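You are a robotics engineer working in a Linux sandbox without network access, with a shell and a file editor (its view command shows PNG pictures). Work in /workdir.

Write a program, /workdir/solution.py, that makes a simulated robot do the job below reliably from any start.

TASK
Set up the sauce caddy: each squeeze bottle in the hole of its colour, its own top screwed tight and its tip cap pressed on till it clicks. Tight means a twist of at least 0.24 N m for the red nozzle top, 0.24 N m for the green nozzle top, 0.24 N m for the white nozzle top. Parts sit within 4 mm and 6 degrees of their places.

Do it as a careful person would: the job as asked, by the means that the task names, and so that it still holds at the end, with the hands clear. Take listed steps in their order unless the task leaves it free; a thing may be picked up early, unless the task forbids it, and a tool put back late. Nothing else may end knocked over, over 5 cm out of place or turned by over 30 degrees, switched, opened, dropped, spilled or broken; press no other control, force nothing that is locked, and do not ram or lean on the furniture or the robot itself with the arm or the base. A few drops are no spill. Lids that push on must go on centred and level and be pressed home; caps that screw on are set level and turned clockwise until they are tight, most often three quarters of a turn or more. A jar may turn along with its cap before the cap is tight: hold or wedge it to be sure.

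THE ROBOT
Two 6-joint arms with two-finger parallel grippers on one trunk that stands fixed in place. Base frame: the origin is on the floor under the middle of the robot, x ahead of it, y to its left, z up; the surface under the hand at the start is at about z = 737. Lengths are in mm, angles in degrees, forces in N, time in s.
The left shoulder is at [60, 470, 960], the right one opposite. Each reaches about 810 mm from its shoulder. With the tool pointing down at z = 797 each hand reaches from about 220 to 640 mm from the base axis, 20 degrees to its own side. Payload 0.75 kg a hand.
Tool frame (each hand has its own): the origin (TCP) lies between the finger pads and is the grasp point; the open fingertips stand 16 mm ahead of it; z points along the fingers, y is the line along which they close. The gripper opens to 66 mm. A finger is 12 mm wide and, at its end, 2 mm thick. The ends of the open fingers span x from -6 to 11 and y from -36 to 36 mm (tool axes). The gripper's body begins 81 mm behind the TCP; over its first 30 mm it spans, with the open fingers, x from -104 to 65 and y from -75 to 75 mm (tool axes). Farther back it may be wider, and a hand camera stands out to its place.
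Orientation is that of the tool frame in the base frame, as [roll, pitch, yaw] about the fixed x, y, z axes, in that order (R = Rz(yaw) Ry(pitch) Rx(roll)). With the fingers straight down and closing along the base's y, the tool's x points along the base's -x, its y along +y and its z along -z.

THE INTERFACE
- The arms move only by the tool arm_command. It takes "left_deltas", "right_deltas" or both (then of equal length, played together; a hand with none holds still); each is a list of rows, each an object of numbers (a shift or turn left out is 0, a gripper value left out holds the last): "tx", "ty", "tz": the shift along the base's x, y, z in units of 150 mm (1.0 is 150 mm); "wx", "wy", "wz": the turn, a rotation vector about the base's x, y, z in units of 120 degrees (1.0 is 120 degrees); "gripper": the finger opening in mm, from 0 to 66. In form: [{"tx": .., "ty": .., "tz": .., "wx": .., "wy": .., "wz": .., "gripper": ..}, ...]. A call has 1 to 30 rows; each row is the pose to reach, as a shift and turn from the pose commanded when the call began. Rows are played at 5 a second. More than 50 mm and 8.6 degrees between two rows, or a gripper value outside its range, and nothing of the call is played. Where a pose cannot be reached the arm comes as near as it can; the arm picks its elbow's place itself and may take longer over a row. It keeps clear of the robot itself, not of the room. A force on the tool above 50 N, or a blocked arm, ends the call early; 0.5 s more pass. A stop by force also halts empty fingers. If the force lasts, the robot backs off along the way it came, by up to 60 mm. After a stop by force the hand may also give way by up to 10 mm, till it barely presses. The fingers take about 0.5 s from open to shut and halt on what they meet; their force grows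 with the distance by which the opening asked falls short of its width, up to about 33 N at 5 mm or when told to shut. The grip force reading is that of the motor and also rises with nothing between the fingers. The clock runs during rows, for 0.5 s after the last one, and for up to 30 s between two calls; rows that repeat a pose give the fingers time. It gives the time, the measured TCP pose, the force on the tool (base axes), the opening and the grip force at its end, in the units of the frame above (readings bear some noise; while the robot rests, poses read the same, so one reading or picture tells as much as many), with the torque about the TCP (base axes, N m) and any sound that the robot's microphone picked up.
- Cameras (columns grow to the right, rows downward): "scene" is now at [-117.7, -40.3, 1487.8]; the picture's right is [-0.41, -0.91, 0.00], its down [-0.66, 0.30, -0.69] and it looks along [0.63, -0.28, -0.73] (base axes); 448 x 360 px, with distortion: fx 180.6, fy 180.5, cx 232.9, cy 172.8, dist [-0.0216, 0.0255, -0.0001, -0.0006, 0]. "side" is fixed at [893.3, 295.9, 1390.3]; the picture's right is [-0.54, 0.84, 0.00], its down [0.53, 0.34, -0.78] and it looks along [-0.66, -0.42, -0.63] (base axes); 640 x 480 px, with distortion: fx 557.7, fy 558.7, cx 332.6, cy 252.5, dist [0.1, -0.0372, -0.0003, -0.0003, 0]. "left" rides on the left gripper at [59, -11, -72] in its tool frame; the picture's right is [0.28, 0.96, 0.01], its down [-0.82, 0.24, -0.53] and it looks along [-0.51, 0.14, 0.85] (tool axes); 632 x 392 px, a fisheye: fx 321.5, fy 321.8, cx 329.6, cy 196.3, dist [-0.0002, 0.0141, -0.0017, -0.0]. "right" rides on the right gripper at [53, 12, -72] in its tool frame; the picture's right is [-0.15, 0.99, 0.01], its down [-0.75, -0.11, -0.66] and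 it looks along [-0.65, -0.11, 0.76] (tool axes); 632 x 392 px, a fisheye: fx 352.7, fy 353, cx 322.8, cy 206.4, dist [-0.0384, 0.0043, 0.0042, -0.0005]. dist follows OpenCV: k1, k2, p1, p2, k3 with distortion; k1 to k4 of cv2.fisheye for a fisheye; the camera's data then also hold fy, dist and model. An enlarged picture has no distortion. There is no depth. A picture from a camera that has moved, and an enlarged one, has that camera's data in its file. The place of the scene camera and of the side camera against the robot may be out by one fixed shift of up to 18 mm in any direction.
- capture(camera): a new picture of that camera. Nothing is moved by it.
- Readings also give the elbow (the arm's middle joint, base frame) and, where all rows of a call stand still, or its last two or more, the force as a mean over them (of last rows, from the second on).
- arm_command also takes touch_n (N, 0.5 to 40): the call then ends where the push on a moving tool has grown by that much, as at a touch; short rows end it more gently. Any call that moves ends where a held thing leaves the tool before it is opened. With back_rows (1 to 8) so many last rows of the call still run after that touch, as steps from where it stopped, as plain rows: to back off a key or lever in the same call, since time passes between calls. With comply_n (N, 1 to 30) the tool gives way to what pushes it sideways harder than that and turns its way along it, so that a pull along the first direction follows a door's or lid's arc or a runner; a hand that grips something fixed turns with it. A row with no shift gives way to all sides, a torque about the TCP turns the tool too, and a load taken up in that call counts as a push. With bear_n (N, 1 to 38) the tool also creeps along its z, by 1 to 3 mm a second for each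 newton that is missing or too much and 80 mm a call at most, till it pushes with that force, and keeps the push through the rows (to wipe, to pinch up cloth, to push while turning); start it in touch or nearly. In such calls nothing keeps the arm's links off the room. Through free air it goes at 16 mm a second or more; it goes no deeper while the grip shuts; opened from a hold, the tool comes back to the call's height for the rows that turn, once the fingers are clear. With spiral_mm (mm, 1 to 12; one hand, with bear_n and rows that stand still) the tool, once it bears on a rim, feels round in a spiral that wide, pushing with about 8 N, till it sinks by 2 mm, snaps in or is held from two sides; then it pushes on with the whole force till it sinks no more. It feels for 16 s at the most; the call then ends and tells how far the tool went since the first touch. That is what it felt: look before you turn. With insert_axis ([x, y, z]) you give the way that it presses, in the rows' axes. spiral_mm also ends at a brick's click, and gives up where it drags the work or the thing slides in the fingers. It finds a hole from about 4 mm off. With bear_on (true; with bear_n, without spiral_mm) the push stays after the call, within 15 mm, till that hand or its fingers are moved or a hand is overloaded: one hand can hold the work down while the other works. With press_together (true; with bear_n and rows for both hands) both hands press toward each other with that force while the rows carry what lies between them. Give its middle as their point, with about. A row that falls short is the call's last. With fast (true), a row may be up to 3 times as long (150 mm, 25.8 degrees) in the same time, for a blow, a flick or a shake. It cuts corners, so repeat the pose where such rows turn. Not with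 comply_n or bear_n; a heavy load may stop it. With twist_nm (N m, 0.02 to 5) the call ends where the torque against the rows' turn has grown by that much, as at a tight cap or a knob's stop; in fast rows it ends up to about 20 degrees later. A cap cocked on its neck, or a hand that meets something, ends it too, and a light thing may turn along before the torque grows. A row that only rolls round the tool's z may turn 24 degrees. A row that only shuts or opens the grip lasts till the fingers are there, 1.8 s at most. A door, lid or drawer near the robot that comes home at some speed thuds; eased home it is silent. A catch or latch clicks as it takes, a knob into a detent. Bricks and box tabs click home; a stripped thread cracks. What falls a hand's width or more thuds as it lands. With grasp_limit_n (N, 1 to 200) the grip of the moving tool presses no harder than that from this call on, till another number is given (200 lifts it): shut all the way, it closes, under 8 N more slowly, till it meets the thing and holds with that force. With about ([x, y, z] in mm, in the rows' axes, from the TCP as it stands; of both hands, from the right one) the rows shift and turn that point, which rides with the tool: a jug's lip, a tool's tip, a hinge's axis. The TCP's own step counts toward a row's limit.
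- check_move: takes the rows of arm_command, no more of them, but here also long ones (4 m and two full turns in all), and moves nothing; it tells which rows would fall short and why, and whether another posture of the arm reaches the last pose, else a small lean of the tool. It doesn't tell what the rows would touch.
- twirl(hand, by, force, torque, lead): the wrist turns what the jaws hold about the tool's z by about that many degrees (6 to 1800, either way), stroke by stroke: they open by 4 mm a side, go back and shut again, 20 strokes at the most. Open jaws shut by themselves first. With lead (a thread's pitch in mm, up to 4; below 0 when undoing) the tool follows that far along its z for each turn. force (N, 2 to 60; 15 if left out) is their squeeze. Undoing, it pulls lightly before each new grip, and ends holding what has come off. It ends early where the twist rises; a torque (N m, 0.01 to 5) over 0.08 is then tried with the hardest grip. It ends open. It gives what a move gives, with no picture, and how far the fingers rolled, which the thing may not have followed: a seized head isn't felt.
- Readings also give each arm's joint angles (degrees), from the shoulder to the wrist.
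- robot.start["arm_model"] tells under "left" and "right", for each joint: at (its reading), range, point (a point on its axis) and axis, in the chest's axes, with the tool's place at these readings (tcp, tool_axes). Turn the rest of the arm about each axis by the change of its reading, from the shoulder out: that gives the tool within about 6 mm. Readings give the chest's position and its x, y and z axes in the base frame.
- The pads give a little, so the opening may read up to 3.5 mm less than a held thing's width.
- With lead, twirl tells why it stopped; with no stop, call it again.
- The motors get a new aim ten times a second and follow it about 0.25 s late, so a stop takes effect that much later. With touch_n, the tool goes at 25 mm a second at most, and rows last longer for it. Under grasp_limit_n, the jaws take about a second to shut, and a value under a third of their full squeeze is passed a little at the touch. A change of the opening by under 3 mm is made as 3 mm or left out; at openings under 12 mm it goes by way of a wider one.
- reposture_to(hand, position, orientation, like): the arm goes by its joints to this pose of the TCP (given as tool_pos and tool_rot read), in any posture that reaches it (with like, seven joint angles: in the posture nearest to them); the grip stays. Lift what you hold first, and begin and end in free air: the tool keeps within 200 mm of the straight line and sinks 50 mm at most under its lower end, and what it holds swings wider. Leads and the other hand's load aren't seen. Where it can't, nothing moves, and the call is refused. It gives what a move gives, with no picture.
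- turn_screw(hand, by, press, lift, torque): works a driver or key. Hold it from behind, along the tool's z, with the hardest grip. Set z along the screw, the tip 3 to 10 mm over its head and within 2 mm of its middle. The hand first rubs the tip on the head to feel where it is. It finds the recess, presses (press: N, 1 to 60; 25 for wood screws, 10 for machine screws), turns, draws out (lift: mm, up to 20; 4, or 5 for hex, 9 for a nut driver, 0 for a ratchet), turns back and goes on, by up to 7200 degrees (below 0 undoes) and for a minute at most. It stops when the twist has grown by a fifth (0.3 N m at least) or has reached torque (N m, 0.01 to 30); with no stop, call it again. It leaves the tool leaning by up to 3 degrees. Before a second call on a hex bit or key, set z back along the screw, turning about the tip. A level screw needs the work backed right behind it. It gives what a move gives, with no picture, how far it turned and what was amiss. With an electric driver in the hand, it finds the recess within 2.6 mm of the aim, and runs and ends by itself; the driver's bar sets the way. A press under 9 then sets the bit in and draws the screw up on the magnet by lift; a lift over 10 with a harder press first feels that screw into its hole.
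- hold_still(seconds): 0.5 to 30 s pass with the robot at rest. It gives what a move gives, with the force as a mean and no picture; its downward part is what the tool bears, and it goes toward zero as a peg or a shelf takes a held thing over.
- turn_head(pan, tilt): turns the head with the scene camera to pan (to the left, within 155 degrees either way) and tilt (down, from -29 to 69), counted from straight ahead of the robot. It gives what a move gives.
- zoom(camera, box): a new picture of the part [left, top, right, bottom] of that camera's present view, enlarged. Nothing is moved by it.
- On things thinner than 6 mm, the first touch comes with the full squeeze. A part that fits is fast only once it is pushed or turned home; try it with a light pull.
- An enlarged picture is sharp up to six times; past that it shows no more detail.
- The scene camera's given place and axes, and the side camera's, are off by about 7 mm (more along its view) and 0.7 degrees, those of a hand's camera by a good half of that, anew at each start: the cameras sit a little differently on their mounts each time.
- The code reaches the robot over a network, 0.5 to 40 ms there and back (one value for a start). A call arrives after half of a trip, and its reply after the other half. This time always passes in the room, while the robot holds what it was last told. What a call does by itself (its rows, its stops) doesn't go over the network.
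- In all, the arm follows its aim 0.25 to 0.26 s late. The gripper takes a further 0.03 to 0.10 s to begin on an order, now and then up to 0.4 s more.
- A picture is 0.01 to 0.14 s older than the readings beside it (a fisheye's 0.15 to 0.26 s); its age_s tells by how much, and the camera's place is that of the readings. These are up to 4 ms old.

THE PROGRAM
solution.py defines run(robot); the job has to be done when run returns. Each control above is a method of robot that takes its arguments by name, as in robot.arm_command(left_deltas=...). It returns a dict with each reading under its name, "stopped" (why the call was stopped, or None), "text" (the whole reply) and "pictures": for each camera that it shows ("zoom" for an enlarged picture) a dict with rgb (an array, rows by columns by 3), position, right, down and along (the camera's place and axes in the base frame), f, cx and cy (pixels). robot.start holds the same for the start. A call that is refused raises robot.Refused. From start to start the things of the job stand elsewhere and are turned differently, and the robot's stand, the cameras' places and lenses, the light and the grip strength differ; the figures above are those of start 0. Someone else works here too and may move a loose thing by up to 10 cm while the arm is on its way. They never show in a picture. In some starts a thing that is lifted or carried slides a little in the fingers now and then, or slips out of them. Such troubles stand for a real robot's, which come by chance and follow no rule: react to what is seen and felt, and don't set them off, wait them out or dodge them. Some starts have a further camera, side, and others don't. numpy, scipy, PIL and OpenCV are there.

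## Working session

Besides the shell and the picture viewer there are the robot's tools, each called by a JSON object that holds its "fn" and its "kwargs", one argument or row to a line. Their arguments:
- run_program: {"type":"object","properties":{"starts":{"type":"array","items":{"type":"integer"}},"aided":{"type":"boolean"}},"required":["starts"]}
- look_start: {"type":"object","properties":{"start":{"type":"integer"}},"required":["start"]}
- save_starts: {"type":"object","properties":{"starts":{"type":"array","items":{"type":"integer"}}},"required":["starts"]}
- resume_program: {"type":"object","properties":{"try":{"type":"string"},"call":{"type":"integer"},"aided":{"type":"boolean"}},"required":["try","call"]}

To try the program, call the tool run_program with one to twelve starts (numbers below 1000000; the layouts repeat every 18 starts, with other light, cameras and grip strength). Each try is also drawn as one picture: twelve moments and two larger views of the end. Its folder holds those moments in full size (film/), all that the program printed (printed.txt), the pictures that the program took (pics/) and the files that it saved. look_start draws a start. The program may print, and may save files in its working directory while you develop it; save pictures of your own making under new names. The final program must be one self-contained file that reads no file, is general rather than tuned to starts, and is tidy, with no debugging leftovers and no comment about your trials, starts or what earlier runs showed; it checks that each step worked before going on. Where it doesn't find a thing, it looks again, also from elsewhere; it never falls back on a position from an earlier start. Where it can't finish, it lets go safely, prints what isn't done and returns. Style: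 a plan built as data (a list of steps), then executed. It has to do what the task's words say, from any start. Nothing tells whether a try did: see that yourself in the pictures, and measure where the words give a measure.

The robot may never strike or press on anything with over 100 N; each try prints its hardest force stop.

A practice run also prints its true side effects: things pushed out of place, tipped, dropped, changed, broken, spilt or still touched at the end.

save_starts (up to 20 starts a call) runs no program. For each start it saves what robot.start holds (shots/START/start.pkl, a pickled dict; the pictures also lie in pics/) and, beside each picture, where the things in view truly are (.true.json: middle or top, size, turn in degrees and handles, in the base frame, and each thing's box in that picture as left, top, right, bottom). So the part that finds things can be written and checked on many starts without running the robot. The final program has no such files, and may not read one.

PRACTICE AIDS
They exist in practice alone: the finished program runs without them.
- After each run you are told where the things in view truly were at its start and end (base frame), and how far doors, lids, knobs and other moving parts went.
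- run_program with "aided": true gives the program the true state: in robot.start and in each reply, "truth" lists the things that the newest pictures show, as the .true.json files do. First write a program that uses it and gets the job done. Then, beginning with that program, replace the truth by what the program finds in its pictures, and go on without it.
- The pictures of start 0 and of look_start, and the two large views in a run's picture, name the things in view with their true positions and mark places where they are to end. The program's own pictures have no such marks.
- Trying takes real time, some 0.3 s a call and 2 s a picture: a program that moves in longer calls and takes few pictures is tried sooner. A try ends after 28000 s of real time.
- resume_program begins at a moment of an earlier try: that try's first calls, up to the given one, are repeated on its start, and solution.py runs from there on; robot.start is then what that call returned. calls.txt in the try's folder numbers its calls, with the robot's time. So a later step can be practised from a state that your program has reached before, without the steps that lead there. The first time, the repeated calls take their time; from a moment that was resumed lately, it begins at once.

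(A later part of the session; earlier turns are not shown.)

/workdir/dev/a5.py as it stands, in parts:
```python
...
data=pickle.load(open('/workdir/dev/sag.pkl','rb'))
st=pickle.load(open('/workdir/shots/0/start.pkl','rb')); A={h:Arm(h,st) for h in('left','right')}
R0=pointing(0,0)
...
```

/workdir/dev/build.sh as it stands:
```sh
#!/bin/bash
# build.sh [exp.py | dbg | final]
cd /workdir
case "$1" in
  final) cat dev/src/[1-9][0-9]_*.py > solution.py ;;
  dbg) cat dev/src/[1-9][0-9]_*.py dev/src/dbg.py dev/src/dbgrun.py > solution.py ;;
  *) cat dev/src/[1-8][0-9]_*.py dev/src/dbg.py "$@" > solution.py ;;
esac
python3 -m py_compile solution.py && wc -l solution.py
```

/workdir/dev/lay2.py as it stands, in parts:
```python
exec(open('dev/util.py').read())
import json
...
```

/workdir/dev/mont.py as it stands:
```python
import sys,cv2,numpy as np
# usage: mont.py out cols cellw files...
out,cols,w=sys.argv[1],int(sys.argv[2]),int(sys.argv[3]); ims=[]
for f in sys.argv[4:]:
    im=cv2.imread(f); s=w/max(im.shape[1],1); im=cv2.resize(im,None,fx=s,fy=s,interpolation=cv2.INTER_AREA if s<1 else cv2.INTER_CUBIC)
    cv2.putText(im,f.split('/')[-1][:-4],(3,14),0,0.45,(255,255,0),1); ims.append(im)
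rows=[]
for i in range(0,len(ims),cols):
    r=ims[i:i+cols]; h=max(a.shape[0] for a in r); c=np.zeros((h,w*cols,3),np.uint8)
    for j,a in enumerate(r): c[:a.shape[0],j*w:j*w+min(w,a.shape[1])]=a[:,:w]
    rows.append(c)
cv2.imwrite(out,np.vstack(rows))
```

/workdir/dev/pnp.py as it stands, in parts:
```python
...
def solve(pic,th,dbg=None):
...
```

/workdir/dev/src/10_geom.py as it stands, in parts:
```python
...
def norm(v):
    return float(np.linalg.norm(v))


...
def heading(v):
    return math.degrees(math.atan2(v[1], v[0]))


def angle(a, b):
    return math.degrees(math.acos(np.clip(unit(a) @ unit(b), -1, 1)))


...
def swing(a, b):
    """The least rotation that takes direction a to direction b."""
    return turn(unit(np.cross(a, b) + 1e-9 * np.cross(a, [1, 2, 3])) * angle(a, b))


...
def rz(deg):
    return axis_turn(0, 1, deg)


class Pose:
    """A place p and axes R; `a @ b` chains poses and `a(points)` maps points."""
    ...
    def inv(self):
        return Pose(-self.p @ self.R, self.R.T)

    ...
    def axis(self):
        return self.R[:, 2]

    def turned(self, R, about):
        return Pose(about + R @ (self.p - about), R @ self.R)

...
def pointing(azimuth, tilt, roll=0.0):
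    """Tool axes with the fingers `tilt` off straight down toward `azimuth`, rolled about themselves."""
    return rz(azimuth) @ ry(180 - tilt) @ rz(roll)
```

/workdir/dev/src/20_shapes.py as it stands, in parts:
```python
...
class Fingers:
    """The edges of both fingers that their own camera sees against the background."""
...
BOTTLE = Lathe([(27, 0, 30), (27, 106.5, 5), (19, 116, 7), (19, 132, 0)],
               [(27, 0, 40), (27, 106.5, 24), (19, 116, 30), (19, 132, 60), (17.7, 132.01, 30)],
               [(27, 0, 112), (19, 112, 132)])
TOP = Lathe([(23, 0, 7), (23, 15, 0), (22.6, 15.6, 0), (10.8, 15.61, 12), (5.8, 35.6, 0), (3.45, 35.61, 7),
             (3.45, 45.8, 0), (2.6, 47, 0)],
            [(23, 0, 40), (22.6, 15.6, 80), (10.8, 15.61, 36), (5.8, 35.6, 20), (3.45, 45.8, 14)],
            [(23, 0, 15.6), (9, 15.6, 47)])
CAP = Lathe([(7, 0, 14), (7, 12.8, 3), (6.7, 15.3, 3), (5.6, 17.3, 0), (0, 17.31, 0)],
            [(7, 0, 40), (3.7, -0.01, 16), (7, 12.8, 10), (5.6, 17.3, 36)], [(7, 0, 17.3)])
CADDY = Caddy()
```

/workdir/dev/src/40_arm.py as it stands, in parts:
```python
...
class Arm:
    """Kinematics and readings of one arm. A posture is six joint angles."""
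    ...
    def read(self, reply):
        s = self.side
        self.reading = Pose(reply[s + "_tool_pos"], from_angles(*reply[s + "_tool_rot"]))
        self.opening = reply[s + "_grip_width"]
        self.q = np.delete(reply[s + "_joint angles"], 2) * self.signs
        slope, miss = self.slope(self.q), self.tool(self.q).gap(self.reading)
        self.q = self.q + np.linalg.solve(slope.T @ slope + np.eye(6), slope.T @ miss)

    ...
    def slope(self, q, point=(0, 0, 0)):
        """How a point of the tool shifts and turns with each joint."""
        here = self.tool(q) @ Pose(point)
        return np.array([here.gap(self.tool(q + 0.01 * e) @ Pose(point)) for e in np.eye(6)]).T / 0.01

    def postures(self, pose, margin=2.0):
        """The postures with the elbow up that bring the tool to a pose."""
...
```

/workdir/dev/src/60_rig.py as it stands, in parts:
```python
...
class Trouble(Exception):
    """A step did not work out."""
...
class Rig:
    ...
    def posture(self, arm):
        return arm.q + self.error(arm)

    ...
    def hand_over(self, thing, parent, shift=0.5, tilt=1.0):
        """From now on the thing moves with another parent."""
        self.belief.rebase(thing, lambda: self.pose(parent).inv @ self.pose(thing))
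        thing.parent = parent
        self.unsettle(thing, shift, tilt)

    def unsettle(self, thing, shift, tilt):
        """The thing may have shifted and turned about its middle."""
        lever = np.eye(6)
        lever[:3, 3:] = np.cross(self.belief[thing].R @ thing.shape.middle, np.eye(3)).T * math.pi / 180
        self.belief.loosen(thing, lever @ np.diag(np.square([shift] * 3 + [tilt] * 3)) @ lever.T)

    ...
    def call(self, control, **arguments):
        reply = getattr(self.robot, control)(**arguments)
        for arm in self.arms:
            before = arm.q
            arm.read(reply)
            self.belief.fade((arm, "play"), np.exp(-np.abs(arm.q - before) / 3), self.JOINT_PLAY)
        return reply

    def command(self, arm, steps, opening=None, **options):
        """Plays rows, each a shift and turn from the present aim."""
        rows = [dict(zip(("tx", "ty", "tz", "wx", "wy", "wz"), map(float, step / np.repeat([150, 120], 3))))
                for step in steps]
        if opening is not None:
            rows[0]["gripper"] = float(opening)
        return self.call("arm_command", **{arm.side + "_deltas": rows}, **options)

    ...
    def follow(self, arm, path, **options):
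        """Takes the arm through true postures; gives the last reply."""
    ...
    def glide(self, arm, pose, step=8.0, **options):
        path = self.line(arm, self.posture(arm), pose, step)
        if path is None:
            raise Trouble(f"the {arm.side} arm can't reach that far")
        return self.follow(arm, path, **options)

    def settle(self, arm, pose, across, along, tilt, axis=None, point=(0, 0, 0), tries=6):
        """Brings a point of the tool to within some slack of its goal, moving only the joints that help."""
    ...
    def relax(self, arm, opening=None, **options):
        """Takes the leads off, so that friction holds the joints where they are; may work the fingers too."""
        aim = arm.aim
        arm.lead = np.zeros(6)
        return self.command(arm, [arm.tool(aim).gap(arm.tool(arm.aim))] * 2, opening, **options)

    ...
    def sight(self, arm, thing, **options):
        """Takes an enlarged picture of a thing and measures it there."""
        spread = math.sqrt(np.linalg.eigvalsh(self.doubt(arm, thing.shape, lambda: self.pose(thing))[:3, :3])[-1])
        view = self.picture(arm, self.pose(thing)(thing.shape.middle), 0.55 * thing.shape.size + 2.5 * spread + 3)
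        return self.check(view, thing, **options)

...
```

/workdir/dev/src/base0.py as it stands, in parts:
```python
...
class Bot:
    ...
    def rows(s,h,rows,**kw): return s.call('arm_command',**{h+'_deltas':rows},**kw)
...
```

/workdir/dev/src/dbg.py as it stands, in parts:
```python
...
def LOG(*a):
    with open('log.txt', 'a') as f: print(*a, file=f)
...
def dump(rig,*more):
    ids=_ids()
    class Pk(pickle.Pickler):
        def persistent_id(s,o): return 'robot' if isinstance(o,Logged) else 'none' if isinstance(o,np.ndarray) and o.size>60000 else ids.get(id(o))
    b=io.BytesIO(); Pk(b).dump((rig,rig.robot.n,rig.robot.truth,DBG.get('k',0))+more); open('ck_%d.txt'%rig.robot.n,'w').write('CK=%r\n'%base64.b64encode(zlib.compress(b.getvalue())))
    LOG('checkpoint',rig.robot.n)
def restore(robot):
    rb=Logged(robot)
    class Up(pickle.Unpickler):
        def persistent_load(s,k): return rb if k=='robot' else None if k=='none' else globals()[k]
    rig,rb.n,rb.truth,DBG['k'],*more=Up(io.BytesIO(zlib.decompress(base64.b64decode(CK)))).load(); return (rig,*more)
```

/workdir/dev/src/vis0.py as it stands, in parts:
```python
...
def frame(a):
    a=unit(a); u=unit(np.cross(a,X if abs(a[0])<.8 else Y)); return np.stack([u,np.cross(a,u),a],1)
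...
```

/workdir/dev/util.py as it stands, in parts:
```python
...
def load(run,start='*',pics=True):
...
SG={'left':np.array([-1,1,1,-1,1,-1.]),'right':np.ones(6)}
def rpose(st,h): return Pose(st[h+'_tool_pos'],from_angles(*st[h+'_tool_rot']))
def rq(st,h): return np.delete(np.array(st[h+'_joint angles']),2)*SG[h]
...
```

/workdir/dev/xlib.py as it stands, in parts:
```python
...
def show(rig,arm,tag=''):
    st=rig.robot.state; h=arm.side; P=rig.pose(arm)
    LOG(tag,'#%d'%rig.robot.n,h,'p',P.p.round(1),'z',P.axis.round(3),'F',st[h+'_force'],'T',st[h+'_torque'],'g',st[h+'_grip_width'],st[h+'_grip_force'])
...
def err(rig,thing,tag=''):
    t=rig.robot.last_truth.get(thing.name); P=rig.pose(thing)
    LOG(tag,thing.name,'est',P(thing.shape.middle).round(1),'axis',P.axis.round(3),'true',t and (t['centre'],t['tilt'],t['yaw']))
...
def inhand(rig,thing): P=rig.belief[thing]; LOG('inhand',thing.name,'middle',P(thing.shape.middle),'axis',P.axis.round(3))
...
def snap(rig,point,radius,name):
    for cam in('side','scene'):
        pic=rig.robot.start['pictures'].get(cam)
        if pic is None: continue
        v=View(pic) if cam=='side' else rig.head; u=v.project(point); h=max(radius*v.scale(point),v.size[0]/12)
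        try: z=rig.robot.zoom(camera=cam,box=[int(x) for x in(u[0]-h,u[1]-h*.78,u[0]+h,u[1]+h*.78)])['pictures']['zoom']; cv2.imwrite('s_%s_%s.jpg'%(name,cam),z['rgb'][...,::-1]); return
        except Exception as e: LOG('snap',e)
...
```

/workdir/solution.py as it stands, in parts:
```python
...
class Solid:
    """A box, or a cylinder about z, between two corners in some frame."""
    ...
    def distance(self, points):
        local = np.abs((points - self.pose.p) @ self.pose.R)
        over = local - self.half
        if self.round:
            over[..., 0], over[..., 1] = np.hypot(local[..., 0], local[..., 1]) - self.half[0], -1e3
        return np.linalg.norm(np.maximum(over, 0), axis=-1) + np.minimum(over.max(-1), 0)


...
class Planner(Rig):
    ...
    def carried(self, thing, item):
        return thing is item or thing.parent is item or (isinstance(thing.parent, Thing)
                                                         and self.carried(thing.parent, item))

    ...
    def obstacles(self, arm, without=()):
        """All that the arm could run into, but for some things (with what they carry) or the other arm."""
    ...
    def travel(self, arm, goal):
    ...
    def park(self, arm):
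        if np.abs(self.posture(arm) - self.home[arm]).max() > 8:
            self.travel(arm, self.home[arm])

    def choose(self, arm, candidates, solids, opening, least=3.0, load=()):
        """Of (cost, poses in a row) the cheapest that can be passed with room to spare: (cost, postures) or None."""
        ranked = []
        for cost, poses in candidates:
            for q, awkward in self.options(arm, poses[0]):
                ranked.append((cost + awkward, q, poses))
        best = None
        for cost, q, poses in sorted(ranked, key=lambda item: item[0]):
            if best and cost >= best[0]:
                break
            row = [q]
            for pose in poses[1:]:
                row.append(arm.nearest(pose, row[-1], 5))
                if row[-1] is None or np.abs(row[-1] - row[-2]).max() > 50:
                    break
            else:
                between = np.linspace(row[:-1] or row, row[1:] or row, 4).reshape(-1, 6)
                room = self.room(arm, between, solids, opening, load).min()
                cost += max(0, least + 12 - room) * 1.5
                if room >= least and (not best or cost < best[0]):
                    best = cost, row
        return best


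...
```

View /workdir/dev/m.png

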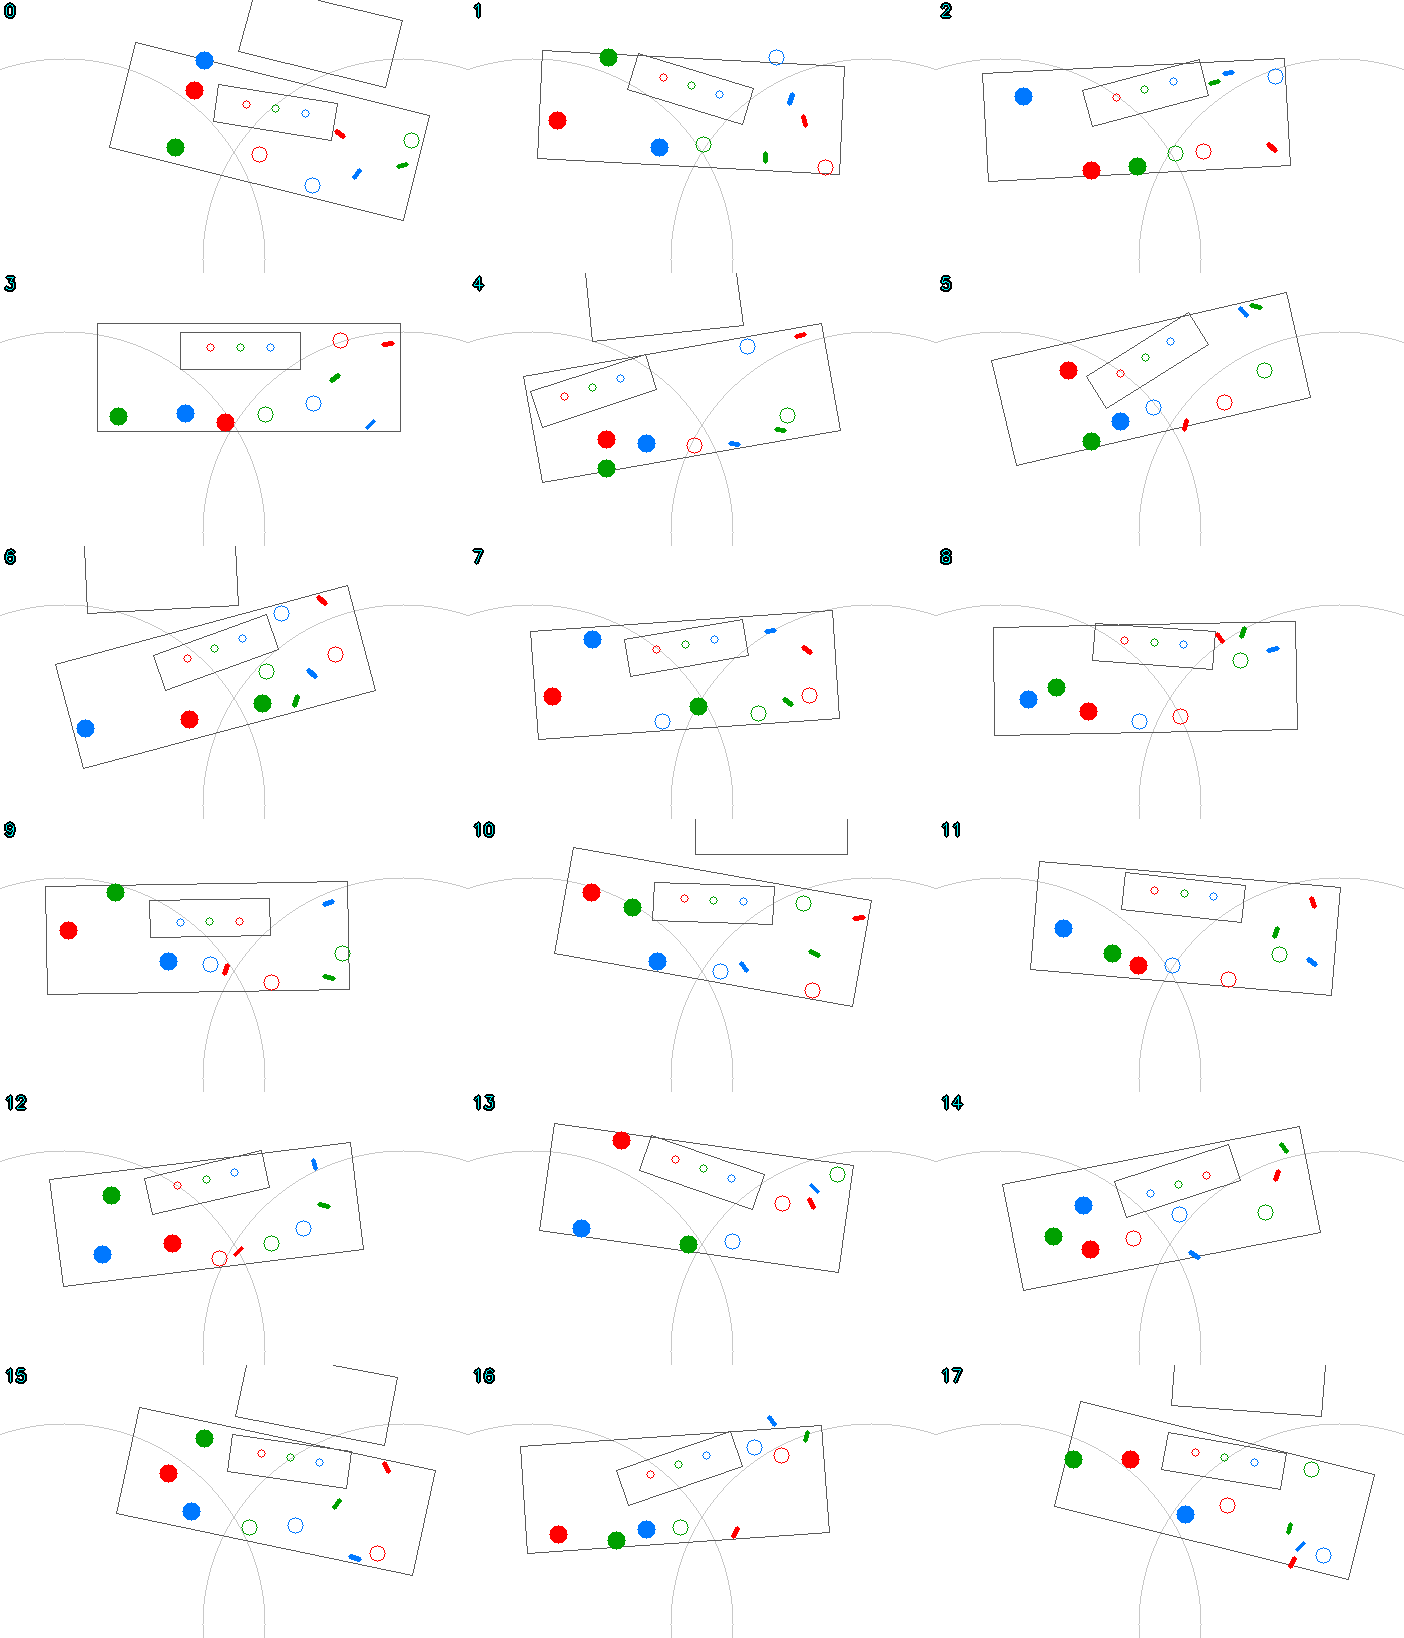

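```bash
cd /workdir && cat > dev/src/80_hand.py <<'E'


# ---------------------------------------------------------------- taking and putting

Grip = namedtuple("Grip", "heights tilts point opening width force")
GRIPS = {BOTTLE: Grip((98, 85, 70), (40, 20, 55, 70, 82, 0), (1.5, 0, 0), 66, 51, 20),
         TOP: Grip((8,), (0, 20, 35, 60, 85), (3, 0, 10), 62, 44, 18),
         CAP: Grip((10,), (90, 75, 60, 45), (3.2, 0, 10), 28, 13, 25)}
TIPS = Fingers.CORNERS[-1]


def spins(pose, hold, step=10):
    """The tool poses that hold a round thing in one way, all about its axis."""
    level = pose @ Pose(R=rz(heading(-pose.R[2])))
    return [level @ Pose(R=rz(spin)) @ hold for spin in range(0, 360, step)]


def lowest_tip(tool, opening):
    tips = TIPS + Y * opening / 2
    return tool(np.r_[tips, tips * [1, -1, 1]])[:, 2].min()


def underside(shape, pose):
    """The height of the lowest point of a turned part."""
    return float((pose.p[2] + shape.h * pose.axis[2] - shape.r * norm(pose.axis[:2])).min())


def ground(height):
    return Solid(Pose(), (-3000, -3000, 0), (3000, 3000, height - 3))


def backed(tool, distance):
    return tool + -distance * tool.axis


class Handler(Planner):
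    """Takes things and puts them on their seats."""

    def hull(self, thing):
        """Points on a thing and on what it carries, in its own frame."""
        return np.vstack([(self.pose(thing).inv @ self.pose(part))(part.shape.hull)
                          for part in self.things if part.known and self.carried(part, thing)])

    def holds(self, thing):
        """The ways to hold a thing, as (cost, tool in the thing's frame)."""
        grip, hull = GRIPS[thing.shape], self.hull(thing)
        for (i, height), (j, tilt), roll in product(enumerate(grip.heights), enumerate(grip.tilts), (0, 180)):
            hold = Pose(height * Z, pointing(0, tilt, roll)) @ Pose(np.negative(grip.point))
            if min(Solid(hold, *box).distance(hull).min() for box in self.BODY) > 8:
                yield i + 3 * j, hold

    def reach_for(self, arm, thing, hold, pose=None, solids=None):
        """The best way to come up to a thing, close on it and lift it: (cost, postures) or None."""
        pose, opening = pose or self.pose(thing), GRIPS[thing.shape].opening
        floor, candidates = underside(thing.shape, pose), []
        for tool in spins(pose, hold):
            short = max(0, floor + 1.2 - lowest_tip(tool, opening))
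            if short < -4 * tool.axis[2] + 1e-6:
                tool = backed(tool, short / max(-tool.axis[2], 0.1))
                candidates.append((3 * short + 40 * abs(tool.R[2, 1]),
                                   [backed(tool, 25 + 1.5 * thing.shape.radius), tool, tool + 25 * Z]))
        return self.choose(arm, candidates, (solids or self.obstacles(arm, [thing])) + [ground(floor)], opening)

    def bring_to(self, arm, thing, hold, seat, depth, solids, floor=None, near=None):
        """The best way to bring a held thing over its seat, lower it and draw back: (cost, postures) or None."""
        opening, candidates = GRIPS[thing.shape].opening, []
        for tool in spins(seat, hold):
            away = backed(tool, 20 + 1.5 * thing.shape.radius) + 12 * Z
            candidates.append((0, [tool + (depth + 25) * seat.axis, tool, away]))
        return self.choose(arm, candidates, solids, opening, near=near)

    def take(self, arm, thing, postures):
        """Closes the hand on a thing, by way of the postures that `reach_for` gave."""
        grip, planned = GRIPS[thing.shape], self.pose(thing)
        self.grip(arm, grip.opening)
        self.travel(arm, postures[0])
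        self.find_again(arm, thing)
        now, middle = self.pose(thing), thing.shape.middle
        if norm(now(middle) - planned(middle)) > 15:
            raise Trouble(f"the {thing.name} is not where it was")
        goal = arm.tool(postures[1]).turned(swing(planned.axis, now.axis), planned(middle)) + (now(middle) - planned(middle))
        goal = goal + max(0, underside(thing.shape, now) + 1.2 - lowest_tip(goal, grip.opening)) * Z
        self.glide(arm, backed(goal, 3), step=10)
        self.settle(arm, goal, 1.0, 1.2, 1.5)
        self.relax(arm)
        self.grip(arm, 0, grasp_limit_n=grip.force)
        self.hand_over(thing, arm, 1.5, 3)
        self.expect_held(arm, thing)

    def find_again(self, arm, thing, shift=1.5, tilt=1.0):
        self.unsettle(thing, shift, tilt)
        if not self.sight(arm, thing):
            self.unsettle(thing, 3 * shift, 3 * tilt)
            if not self.sight(arm, thing):
                raise Trouble(f"the {thing.name} is not where it was")

    def expect_held(self, arm, thing):
        if abs(arm.opening - GRIPS[thing.shape].width) > 4.5:
            raise Trouble(f"the {thing.name} is not in the hand")

    def carrying(self, thing, place, axis):
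        """The tool pose that brings a held thing's origin to a place and its axis into a direction."""
        pose = self.pose(thing)
        return self.pose(thing.parent).turned(swing(pose.axis, axis), pose.p) + (place - pose.p)
E
python3 - <<'E'
p='/workdir/dev/src/70_plan.py'; s=open(p).read()
s=s.replace("least=3.0, load=()):","least=3.0, load=(), near=None):")
s=s.replace("ranked.append((cost + awkward, q, poses))","ranked.append((cost + awkward + (0 if near is None else np.abs(q - near).sum() / 25), q, poses))")
open(p,'w').write(s)
E
cat > dev/e13.py <<'E'
def run(robot):
    rig,T=restore(robot); rig.__class__=Handler; L,Rr=rig.arms; bot,top,cap=[T['red',k] for k in('bottle','top','cap')]; cad=T['caddy']
    rig.park(Rr); rig.hand_over(bot,None); rig.relax(L,66); rig.glide(L,backed(rig.pose(L),70),step=15); rig.find_again(L,bot)
    hole=lambda:rig.pose(cad)@Pose(CADDY.HOLES[0]); seat=lambda:hole()@Pose([0,0,-45]); ways=[]
    for arm in rig.arms:
        so=rig.obstacles(arm,[bot,*rig.arms])
        for c,hold in rig.holds(bot):
            a=rig.reach_for(arm,bot,hold,solids=so); b=a and rig.bring_to(arm,bot,hold,seat(),45,so,near=a[1][1])
            if b: ways.append((c+a[0]+b[0],arm,a[1],hold)); LOG(arm.side,'h%.0f tilt %.0f x%.1f'%(hold.p[2],angle(hold.axis,-Z),hold.R[2,0]),c,'%.0f %.0f'%(a[0],b[0]),a[1][1].round(),b[1][1].round())
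    _,arm,row,hold=min(ways,key=lambda w:w[0]); rig.park(L if arm is Rr else Rr)
    rig.take(arm,bot,row); rig.glide(arm,rig.pose(arm)+25*Z,step=12); rig.find_again(arm,bot,1,2); inhand(rig,bot)
    b=rig.bring_to(arm,bot,rig.belief[bot].inv,seat(),45,rig.obstacles(arm),near=rig.posture(arm)); rig.travel(arm,b[1][0])
    rig.find_again(arm,bot,.5,1); rig.find_again(arm,cad,1,.3); err(rig,bot); snap(rig,hole().p+30*Z,110,'over')
    rig.glide(arm,rig.carrying(bot,hole()([0,0,6]),hole().axis)); rig.sight(arm,bot); rig.sight(arm,cad); err(rig,bot); dump(rig,T,arm)
    rel=lambda:(hole().inv@rig.pose(bot))
    for off in([0,0],[1.5,0],[0,1.5],[-1.5,0],[0,-1.5],[2.5,0],[0,2.5]):
        G=lambda h:rig.carrying(bot,hole()([*off,h]),hole().axis)
        rig.settle(arm,G(3),.5,1.5,1,Z,rig.belief[bot].p); a=rel().p; rig.glide(arm,G(-7),step=3); LOG('off',off,a,'->',rel().p,rel().axis.round(3)); show(rig,arm); err(rig,bot)
        rig.glide(arm,G(8),step=4); rig.unsettle(bot,.3,1); rig.sight(arm,bot)
E
dev/build.sh dev/xlib.py runs/018_start0/ck_210.txt dev/e13.py
```

```text
1252 solution.py
```

{"fn": "resume_program", "kwargs": {
  "try": "018_start0",
  "call": 210,
  "aided": true
}}

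```text
start 0: the program ran to its end; ended at 420 s after 86 calls; force stops 0; side effects: sauce red is still touched; picture: runs/019_start0/film.png
truly, at the start (base frame, mm): wooden sauce caddy middle [468.0, -115.0, 780.0], turned -99.0 degrees; red squeeze bottle middle [530.0, 109.0, 813.0], turned -104.0 degrees; green squeeze bottle middle [370.0, 162.0, 813.0], turned -96.0 degrees; white squeeze bottle middle [612.0, 82.0, 813.0], turned 138.0 degrees; red nozzle top middle [350.0, -72.0, 770.0], turned -143.0 degrees; red tip cap middle [408.0, -294.0, 754.0], turned 54.0 degrees; green nozzle top middle [391.0, -493.0, 770.0], turned -129.0 degrees; green tip cap middle [321.0, -468.0, 754.0], turned 103.0 degrees; white nozzle top middle [266.0, -218.0, 770.0], turned 95.0 degrees; white tip cap middle [297.0, -342.0, 754.0], turned 141.0 degrees; yellow drying board middle [415.0, -99.0, 742.0], turned -104.0 degrees; sauce caddy leaflet middle [680.0, -240.0, 869.0], turned -104.0 degrees
truly, at the end (base frame, mm): wooden sauce caddy middle [467.0, -115.0, 780.0], turned -99.0 degrees; red squeeze bottle middle [493.0, -37.0, 874.0], turned -140.0 degrees; green squeeze bottle middle [370.0, 162.0, 813.0], turned -96.0 degrees; white squeeze bottle middle [612.0, 82.0, 813.0], turned 138.0 degrees; red nozzle top middle [494.0, -37.0, 951.0], turned 78.0 degrees; red tip cap middle [495.0, -37.0, 973.0], turned -165.0 degrees; green nozzle top middle [391.0, -493.0, 770.0], turned -129.0 degrees; green tip cap middle [322.0, -468.0, 753.0], turned 16.0 degrees; white nozzle top middle [266.0, -218.0, 770.0], turned 95.0 degrees; white tip cap middle [298.0, -341.0, 753.0], turned 52.0 degrees; yellow drying board middle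 [415.0, -99.0, 742.0], turned -104.0 degrees; sauce caddy leaflet middle [680.0, -240.0, 869.0], turned -104.0 degrees
```

```bash
cd /workdir && cat runs/019_start0/log.txt | cut -c1-170
```

```text
    v047 #215 left red squeeze bottle ok 0.78 n115 s1.3 moved [-1.   1.6  1.2  0.3  1.1  0.1] d157 0.2s
left h99 tilt 40 x-0.6 0 0 4 [-75.  55.  51.  42.  70. -92.] [-56.  53.  54.  34.  47. -58.]
left h99 tilt 55 x-0.8 6 0 3 [ -78.   57.   55.   59.   71. -104.] [-61.  55.  57.  62.  49. -90.]
left h97 tilt 55 x0.8 6 1 3 [-48.  50.  70. -66.  57. -74.] [-39.  52.  64. -65.  42. -90.]
left h99 tilt 70 x-0.9 9 0 9 [-70.  41. 100. -40. -36.  25.] [-61.  52.  73. -81. -41.  59.]
left h97 tilt 70 x0.9 9 4 7 [ -70.   41.  100.  -39.  -36. -156.] [ -54.   47.   85.  -40.  -26. -149.]
left h99 tilt 82 x-1.0 12 0 25 [-61.  45. 104.   7. -51.  -4.] [-64.  61.  64. -77. -59.  54.]
left h86 tilt 40 x-0.6 1 0 4 [-75.  56.  51.  42.  69. -93.] [-56.  54.  54.  35.  45. -59.]
left h86 tilt 55 x-0.8 7 0 3 [ -78.   58.   55.   59.   70. -105.] [-61.  56.  57.  63.  48. -91.]
left h86 tilt 70 x-0.9 10 0 12 [-70.  43. 100. -38. -37.  23.] [-63.  59.  63. -92. -51.  66.]
left h84 tilt 70 x0.9 10 7 10 [ -70.   43.  100.  -38.  -37. -157.] [ -61.   54.   73.  -79.  -42. -123.]
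left h86 tilt 82 x-1.0 13 0 29 [-61.  47. 103.   7. -52.  -4.] [-64.  63.  63. -77. -59.  53.]
left h71 tilt 55 x-0.8 8 0 15 [ -78.   60.   55.   59.   70. -106.] [-62.  65.  43.  59.  60. -92.]
right h99 tilt 40 x-0.6 0 0 6 [ 68.  25. 108. -60.  37. 101.] [ 53.  42.  76. -41.  37.  67.]
right h99 tilt 55 x-0.8 6 0 10 [ 61.  22. 126.  35. -26. -21.] [  39.   38.   92.   96.   21. -111.]
right h97 tilt 55 x0.8 6 0 4 [ 73.  53.  64. -46.  96. -52.] [ 60.  55.  59. -60.  66. -77.]
right h99 tilt 70 x-0.9 9 0 10 [ 68.  30. 127.  43. -51. -16.] [ 50.  40. 100.  30. -32. -19.]
right h97 tilt 70 x0.9 9 4 15 [  40.   32.  124.  -54.  -54. -159.] [ 62.  53.  73. -85.  61. -59.]
right h99 tilt 82 x-1.0 12 0 29 [ 39.  38. 124. -48. -70.  14.] [ 63.  57.  73.  83. -69. -50.]
right h86 tilt 40 x-0.6 1 0 6 [ 68.  27. 109. -62.  36. 104.] [ 53.  43.  76. -43.  36.  69.]
right h86 tilt 55 x-0.8 7 0 11 [ 61.  25. 126.  32. -27. -19.] [  36.   42.   87.   86.   30. -109.]
right h86 tilt 70 x-0.9 10 0 14 [ 63.  31. 130.  23. -52.  -7.] [ 62.  54.  72.  95. -61. -58.]
right h84 tilt 70 x0.9 10 13 14 [ 36.  36. 118. 111.  58.  26.] [ 54.  44.  96.  50. -38. 149.]
right h86 tilt 82 x-1.0 13 8 32 [ 39.  41. 123. -48. -71.  12.] [ 63.  59.  72.  83. -69. -49.]
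right h71 tilt 55 x-0.8 8 0 22 [ 61.  27. 126.  30. -30. -16.] [ 55.  45.  85.  95. -33. -69.]
    v048 #219 left red squeeze bottle ok 0.70 n116 s2.2 moved [ 1.6  0.3 -1.   0.1 -2.2  0.2] d169 0.2s
    settle left (1.0, 1.2, 1.5) [ 3.   2.1 -6.7] -> [-0.8 -0.1  0.4  0.2  0.4  0.4] in 3 miss 0.9
    v049 #227 left red squeeze bottle ok 0.72 n92 s0.9 moved [-0.4 -0.9  1.7 -0.1  0.5  2. ] d105 0.2s
inhand red squeeze bottle middle [24.11 -0.29 22.86] axis [-0.66 -0.01 -0.75]
    v050 #229 left red squeeze bottle ok 0.66 n95 s2.0 moved [-0.1 -0.  -1.1  0.1 -0.6 -2.6] d105 0.1s
    v051 #230 left wooden sauce caddy ok 0.86 n38 s1.6 moved [ 1.2 -2.1  0.8 -0.4 -0.1 -0.1] d185 0.1s
 red squeeze bottle est [493.  -36.2 889.4] axis [-0.01 -0.    1.  ] true ([491.0, -37.0, 891.0], 1, -146.0)
    v052 #232 left red squeeze bottle ok 0.68 n95 s0.7 moved [ 0.1  0.  -0.2 -0.   0.3  0.1] d106 0.1s
    v053 #233 left wooden sauce caddy ok 0.86 n71 s0.6 moved [-0.  -0.6  0.5  0.1  0.1  0.1] d168 0.1s
 red squeeze bottle est [494.4 -35.8 866.2] axis [ 0.01 -0.01  1.  ] true ([492.0, -37.0, 868.0], 2, -146.0)
checkpoint 233
    settle left (0.5, 1.5, 1) [-0.2 -0.5  0.6] -> [ 0.8  0.4 -0.3  0.2 -0.3 -0.1] in 6 miss 1.8
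off [0, 0] [ 0.49 -0.7   3.29] -> [-1.3  -0.89 -9.12] [-0.    0.01  1.  ]
 #240 left p [497.8 -34.8 888.8] z [ 0.62 -0.17 -0.77] F [-2.1, 2.7, 2.5] T [0.23, 0.1, 0.13] g 51.6 18.2
 red squeeze bottle est [493.8 -34.4 854.7] axis [ 0.01 -0.    1.  ] true ([491.0, -35.0, 856.0], 2, -145.0)
    v054 #242 left red squeeze bottle ok 0.68 n95 s1.0 moved [-0.1 -0.  -0.4  0.  -0.2 -0. ] d106 0.1s
    settle left (0.5, 1.5, 1) [-2.4 -0.9 -7.9] -> [ 1.  -0.3  2.7 -0.3  0.1  0.3] in 6 miss 2.7
off [1.5, 0] [ 1.32 -0.98  0.3 ] -> [ 0.64 -0.26 -6.87] [-0. -0.  1.]
 #249 left p [497.5 -36.8 891.3] z [ 0.62 -0.16 -0.77] F [0.3, -2.8, 3.7] T [0.23, 0.14, 0.16] g 51.6 18.2
 red squeeze bottle est [493.6 -36.4 857. ] axis [ 0.01 -0.    1.  ] true ([491.0, -37.0, 859.0], 2, -145.0)
    v055 #251 left red squeeze bottle ok 0.66 n95 s0.3 moved [-0.  -0.  -0.1 -0.   0.2 -2.1] d106 0.1s
    settle left (0.5, 1.5, 1) [ 0.6  0.9 -7.1] -> [-0.2 -0.1  1.1  0.1 -0.3 -1.5] in 6 miss 1.0
off [0, 1.5] [-0.13  1.67  1.92] -> [ 1.45  1.05 -4.19] [-0.01  0.    1.  ]
 #258 left p [499.  -37.3 894. ] z [ 0.63 -0.15 -0.77] F [3.5, -3.6, 3.7] T [0.2, 0.17, 0.15] g 51.6 18.4
 red squeeze bottle est [495.  -37.2 859.6] axis [0.01 0.   1.  ] true ([493.0, -38.0, 861.0], 2, -144.0)
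    v056 #260 left red squeeze bottle ok 0.67 n95 s0.6 moved [ 0.1  0.  -0.2 -0.1  0.4 -1.6] d106 0.1s
    settle left (0.5, 1.5, 1) [-1.   3.7 -5.5] -> [-2.   2.8 -2.4  0.3  0.7 -1.5] in 6 miss 7.1
off [-1.5, 0] [0.98 2.36 5.43] -> [ 1.2   2.42 -1.57] [-0.01 -0.01  1.  ]
 #267 left p [498.9 -36.6 896.8] z [ 0.64 -0.14 -0.75] F [2.6, -3.8, 4.0] T [0.22, 0.17, 0.15] g 51.6 18.7
 red squeeze bottle est [495.6 -36.7 862.2] axis [-0.    0.01  1.  ] true ([493.0, -37.0, 864.0], 1, -142.0)
    v057 #269 left red squeeze bottle ok 0.65 n95 s0.8 moved [ 0.2  0.  -0.3 -0.1  0.5 -0. ] d106 0.1s
    settle left (0.5, 1.5, 1) [-2.  -0.2 -7.2] -> [-0.1  0.5 -3.8  0.1 -0.6 -0. ] in 6 miss 2.8
off [0, -1.5] [ 0.5  -1.3   6.76] -> [ 0.58 -0.45 -2.49] [-0.  0.  1.]
 #276 left p [497.  -36.5 896.1] z [ 0.64 -0.13 -0.76] F [-1.3, 2.4, 3.9] T [0.22, 0.16, 0.19] g 51.6 19.0
 red squeeze bottle est [493.6 -36.3 861.3] axis [ 0.01 -0.    1.  ] true ([491.0, -37.0, 863.0], 1, -142.0)
    v058 #278 left red squeeze bottle ok 0.65 n95 s0.5 moved [ 0.1 -0.  -0.2  0.   0.1  1.9] d106 0.1s
    settle left (0.5, 1.5, 1) [ 1.9 -0.6 -5.2] -> [ 0.3 -1.3  3.8  0.3  0.5 -1.1] in 6 miss 3.7
off [2.5, 0] [ 1.24 -0.43 -0.77] -> [ 2.31  0.82 -2.96] [-0.   -0.01  1.  ]
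 #285 left p [497.  -38.1 895.8] z [ 0.65 -0.12 -0.75] F [-9.7, 15.5, 0.7] T [-0.03, 0.01, -0.01] g 51.6 18.4
 red squeeze bottle est [494.  -38.  860.9] axis [-0. -0.  1.] true ([491.0, -38.0, 863.0], 1, -141.0)
    v059 #287 left red squeeze bottle ok 0.63 n95 s0.2 moved [ 0.  -0.  -0.   0.   0.2 -0. ] d106 0.1s
    settle left (0.5, 1.5, 1) [ 3.8  2.1 -1.4] -> [-1.6  1.  -5.2  0.3 -0.2 -1. ] in 6 miss 5.2
off [0, 2.5] [0.7  4.24 8.19] -> [-0.89  6.23 -1.27] [-0.   -0.01  1.  ]
 #294 left p [502.1 -35.8 897.5] z [ 0.66 -0.11 -0.74] F [5.9, -11.8, 9.0] T [0.26, 0.19, 0.14] g 51.6 18.5
 red squeeze bottle est [499.5 -35.8 862.5] axis [-0.01 -0.    1.  ] true ([497.0, -36.0, 865.0], 0, -140.0)
    v060 #296 left red squeeze bottle ok 0.65 n95 s0.3 moved [ 0.  -0.  -0.1  0.  -0.  -0. ] d106 0.1s
```

```bash
cd /workdir && cat > dev/a10.py <<'E'
exec(open('dev/util.py').read())
import pickle
L=load(int(sys.argv[1]),pics=False); h=sys.argv[2]; st=pickle.load(open('shots/0/start.pkl','rb')); arm=Arm(h,st); off=int(sys.argv[3]); a,b=map(int,sys.argv[4:6])
prev=None
for i,(n,kw,r) in enumerate(L):
    if n=='arm_command' and h+'_deltas' in kw:
        q0=arm.q.copy(); arm.read(r); rows=kw[h+'_deltas']; d=np.array([rows[-1].get(k,0) for k in('tx','ty','tz','wx','wy','wz')])*np.repeat([150,120],3)
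        cmd=np.linalg.solve(arm.slope(q0),d)
        if a<=i+off<=b: print(i+off,len(rows),'cmd',cmd.round(2),'got',(arm.q-q0).round(2),'q',arm.q.round())
    elif h+'_tool_pos' in r: arm.read(r)
E
python3 dev/a10.py 19 left 210 233 278
```

```text
234 3 cmd [ 0.   -0.    0.   -0.01 -0.   -0.44] got [0. 0. 0. 0. 0. 0.] q [-56.  51.  49.  32.  53. -52.]
235 3 cmd [ 0.   -0.    0.   -0.01 -0.   -0.44] got [ 0.02  0.06  0.02 -0.61  0.02  0.03] q [-56.  51.  49.  32.  53. -52.]
236 3 cmd [ 0.   -0.01  0.01  0.65 -0.01 -0.93] got [-0.01  0.1  -0.02  0.81 -0.01 -1.31] q [-56.  51.  49.  32.  53. -53.]
237 5 cmd [-0.    0.   -0.    0.    0.    0.05] got [ 0.04  0.03 -0.05  0.09 -0.06 -0.4 ] q [-56.  51.  49.  32.  53. -54.]
238 5 cmd [-0.02 -3.2   0.66 -0.36 -0.25  1.62] got [-0.02 -0.39  0.5  -0.26 -0.25  1.7 ] q [-56.  51.  49.  32.  52. -52.]
239 3 cmd [ 0.02 -0.02  0.02 -0.07 -0.04 -0.91] got [ 0.02 -0.14  0.01 -0.32 -0.03 -0.29] q [-56.  51.  49.  32.  52. -52.]
240 6 cmd [-0.08  3.63  0.8   0.92 -1.32 -0.96] got [ 0.03  0.73  0.94  0.79 -0.93 -1.43] q [-56.  51.  50.  33.  51. -54.]
241 7 cmd [-0.28 -4.32 -1.08 -0.4   1.87  0.85] got [-0.1  -0.93 -1.78 -0.21  1.89  0.8 ] q [-56.  50.  48.  32.  53. -53.]
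243 5 cmd [-0.13  3.88 -0.76 -0.18  0.27 -1.03] got [-0.22  0.8   0.05  0.02 -0.16 -1.08] q [-57.  51.  48.  33.  53. -54.]
244 5 cmd [-0.    0.   -0.01  0.47  0.01  0.4 ] got [-0.03  0.1  -0.23  0.3   0.28  0.31] q [-57.  51.  48.  33.  54. -54.]
245 3 cmd [ 0.   -0.01  0.01 -0.02 -0.01 -0.55] got [ 0.   -0.    0.01  0.24 -0.   -0.21] q [-57.  51.  48.  33.  54. -54.]
246 5 cmd [ 0.   -0.    0.   -0.25 -0.01 -0.25] got [-0.    0.01  0.11 -0.08 -0.45 -0.39] q [-57.  51.  48.  33.  53. -54.]
247 3 cmd [-0.01  0.01 -0.01 -0.3   0.01  1.89] got [ 0.01  0.02 -0.03 -0.56  0.15  1.59] q [-57.  51.  48.  32.  53. -53.]
248 5 cmd [ 0.   -0.01  0.01  0.26 -0.01 -0.84] got [-0.02  0.16 -0.2  -0.01  0.23 -0.03] q [-57.  52.  48.  32.  53. -53.]
249 5 cmd [ 0.38  0.39  1.43  0.19 -1.32 -0.62] got [ 0.11  0.25  0.94  0.52 -1.03 -1.25] q [-57.  52.  49.  33.  52. -54.]
250 6 cmd [-0.02 -4.04 -1.37 -0.81  1.99  1.27] got [ 0.1  -0.69 -1.93 -1.07  2.    1.87] q [-56.  51.  47.  32.  54. -52.]
252 4 cmd [ 0.01  3.91 -0.79  0.59  0.29 -1.41] got [ 0.04  1.03 -0.5   0.33  0.3  -1.17] q [-56.  52.  47.  32.  55. -53.]
253 5 cmd [ 0.   -0.    0.   -0.   -0.   -0.22] got [-0.    0.06 -0.21  0.13  0.11 -0.1 ] q [-56.  52.  46.  32.  55. -53.]
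254 5 cmd [-0.    0.   -0.   -0.27  0.    0.49] got [-0.01  0.07  0.    0.18  0.04 -0.21] q [-56.  52.  46.  32.  55. -54.]
255 5 cmd [-0.24 -0.    0.    0.01  0.    0.29] got [ 0.    0.05 -0.11 -0.26  0.05  0.32] q [-56.  52.  46.  32.  55. -53.]
256 5 cmd [ 0.   -0.    0.   -0.01 -0.01 -0.51] got [ 0.01 -0.03  0.19  0.04 -0.21 -0.52] q [-56.  52.  46.  32.  55. -54.]
257 5 cmd [-0.    0.   -0.    0.    0.    0.27] got [-0.03  0.03 -0.25  0.01  0.36  0.12] q [-56.  52.  46.  32.  55. -54.]
258 4 cmd [-0.21  0.52  1.17  1.07 -1.23 -1.53] got [-0.17  0.23  0.82  0.59 -0.99 -0.92] q [-57.  53.  47.  33.  54. -55.]
259 6 cmd [ 0.02 -4.18 -0.51 -0.41  1.45  1.07] got [-0.02 -0.6  -1.21 -0.46  1.37  0.93] q [-57.  52.  46.  32.  55. -54.]
261 4 cmd [ 0.01  0.21  1.28  0.57  0.11 -0.94] got [ 0.   -0.3   0.85  0.64  0.09 -0.55] q [-57.  52.  47.  33.  56. -54.]
262 6 cmd [ 0.01  3.52 -0.63 -0.14  0.24 -0.8 ] got [ 0.02  0.61  0.32  0.15  0.01 -1.18] q [-57.  52.  47.  33.  56. -55.]
263 6 cmd [ 0.01 -3.71  0.82  0.09 -0.34 -1.3 ] got [-0.04 -0.69  0.02 -0.   -0.01 -0.86] q [-57.  52.  47.  33.  56. -56.]
264 5 cmd [-0.01  3.36 -0.64 -0.09  0.26  0.72] got [ 0.02  0.3   0.2  -0.05 -0.   -0.05] q [-57.  52.  47.  33.  56. -56.]
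265 3 cmd [-0.5  -0.01  0.01  1.55 -0.01 -0.64] got [-0.47  0.23  0.13  1.45  0.18 -0.26] q [-57.  52.  47.  35.  56. -57.]
266 5 cmd [ 0.   -0.05 -0.96  0.01 -0.03 -0.2 ] got [-0.03  0.19 -1.21  0.01  0.02  0.11] q [-57.  52.  46.  35.  56. -56.]
267 6 cmd [ 0.41  0.28  1.53 -0.09 -1.21 -0.56] got [ 0.14  0.03  1.26  0.17 -1.4  -0.72] q [-57.  52.  47.  35.  54. -57.]
268 5 cmd [ 0.06 -4.   -0.65 -0.96  1.6   1.54] got [ 0.07 -0.7  -1.18 -1.12  1.92  1.71] q [-57.  52.  46.  34.  56. -56.]
270 5 cmd [-0.38  3.87 -0.81 -0.16  0.3  -0.48] got [-0.01  1.44 -0.85 -0.17  0.43 -0.61] q [-57.  53.  45.  34.  57. -56.]
271 6 cmd [-0.01 -3.72  0.85 -0.43 -0.33  1.19] got [-0.04 -0.44 -0.43 -0.63  0.17  1.53] q [-57.  53.  45.  33.  57. -55.]
272 5 cmd [-0.01  3.41 -0.71 -0.07  0.29  1.2 ] got [-0.01  0.01  0.38  0.13 -0.49  0.55] q [-57.  53.  45.  33.  56. -54.]
273 3 cmd [-0.    0.   -0.    0.    0.    0.69] got [-0.01  0.23 -0.22 -0.2   0.54  1.33] q [-57.  53.  45.  33.  57. -53.]
274 3 cmd [ 0.01 -0.02  0.04  0.4  -0.04 -2.48] got [ 0.02  0.01  0.32  0.39 -0.57 -2.69] q [-57.  53.  45.  33.  56. -55.]
275 5 cmd [-0.   -3.48  0.76  0.14  0.04  0.17] got [-0.05 -0.59 -0.01  0.08  0.48  0.19] q [-57.  52.  45.  33.  57. -55.]
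276 6 cmd [-0.33  3.26  2.06  1.75 -2.55 -2.38] got [-0.14  0.24  1.54  1.31 -1.61 -1.6 ] q [-57.  53.  47.  35.  55. -57.]
277 5 cmd [-0.09 -4.29  0.04 -0.33  1.04  0.66] got [-0.41 -1.15  0.44  0.58  0.43 -0.53] q [-58.  51.  47.  35.  56. -57.]
```

```bash
cd /workdir && python3 dev/mont.py dev/m.png 3 440 runs/019_start0/v049.jpg runs/019_start0/v051.jpg runs/019_start0/v052.jpg runs/019_start0/v053.jpg runs/019_start0/v047.jpg runs/019_start0/v048.jpg
```

```text
(no output)
```

View /workdir/dev/m.png

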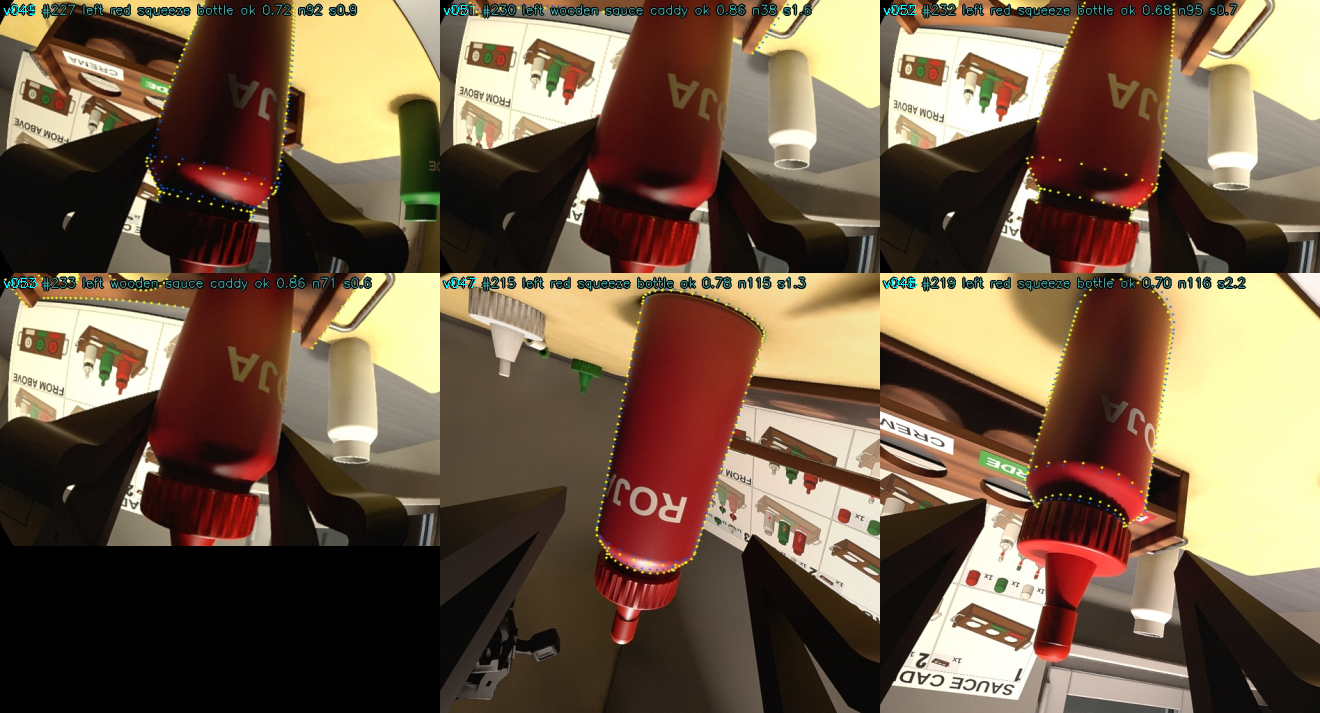

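```bash
cd /workdir && cat > dev/e14.py <<'E'
def run(robot):
    rig,T,arm=restore(robot); bot=T['red','bottle']
    def watch(tag,n=5):
        q0=arm.q.copy()
        for k in range(n): rig.call('hold_still',seconds=.5); LOG('   ',(arm.q-q0).round(2))
    LOG('still'); watch('still')
    rig.glide(arm,rig.pose(arm)+10*Z); LOG('up'); watch('up')
    for step in([0,0,0,0,0,1],[0,0,0,0,0,-1],[0,0,0,1,0,0],[0,0,0,0,.6,0],[0,.3,0,0,0,0],[0,-.3,0,0,0,0],[0,0,0,0,0,0],[0,0,0,0,0,0]):
        q=arm.q.copy(); rig.follow(arm,[rig.posture(arm)+step]*2); LOG('step',step,(arm.q-q).round(2)); watch('',3)
E
dev/build.sh dev/xlib.py runs/019_start0/ck_233.txt dev/e14.py
```

```text
1242 solution.py
```

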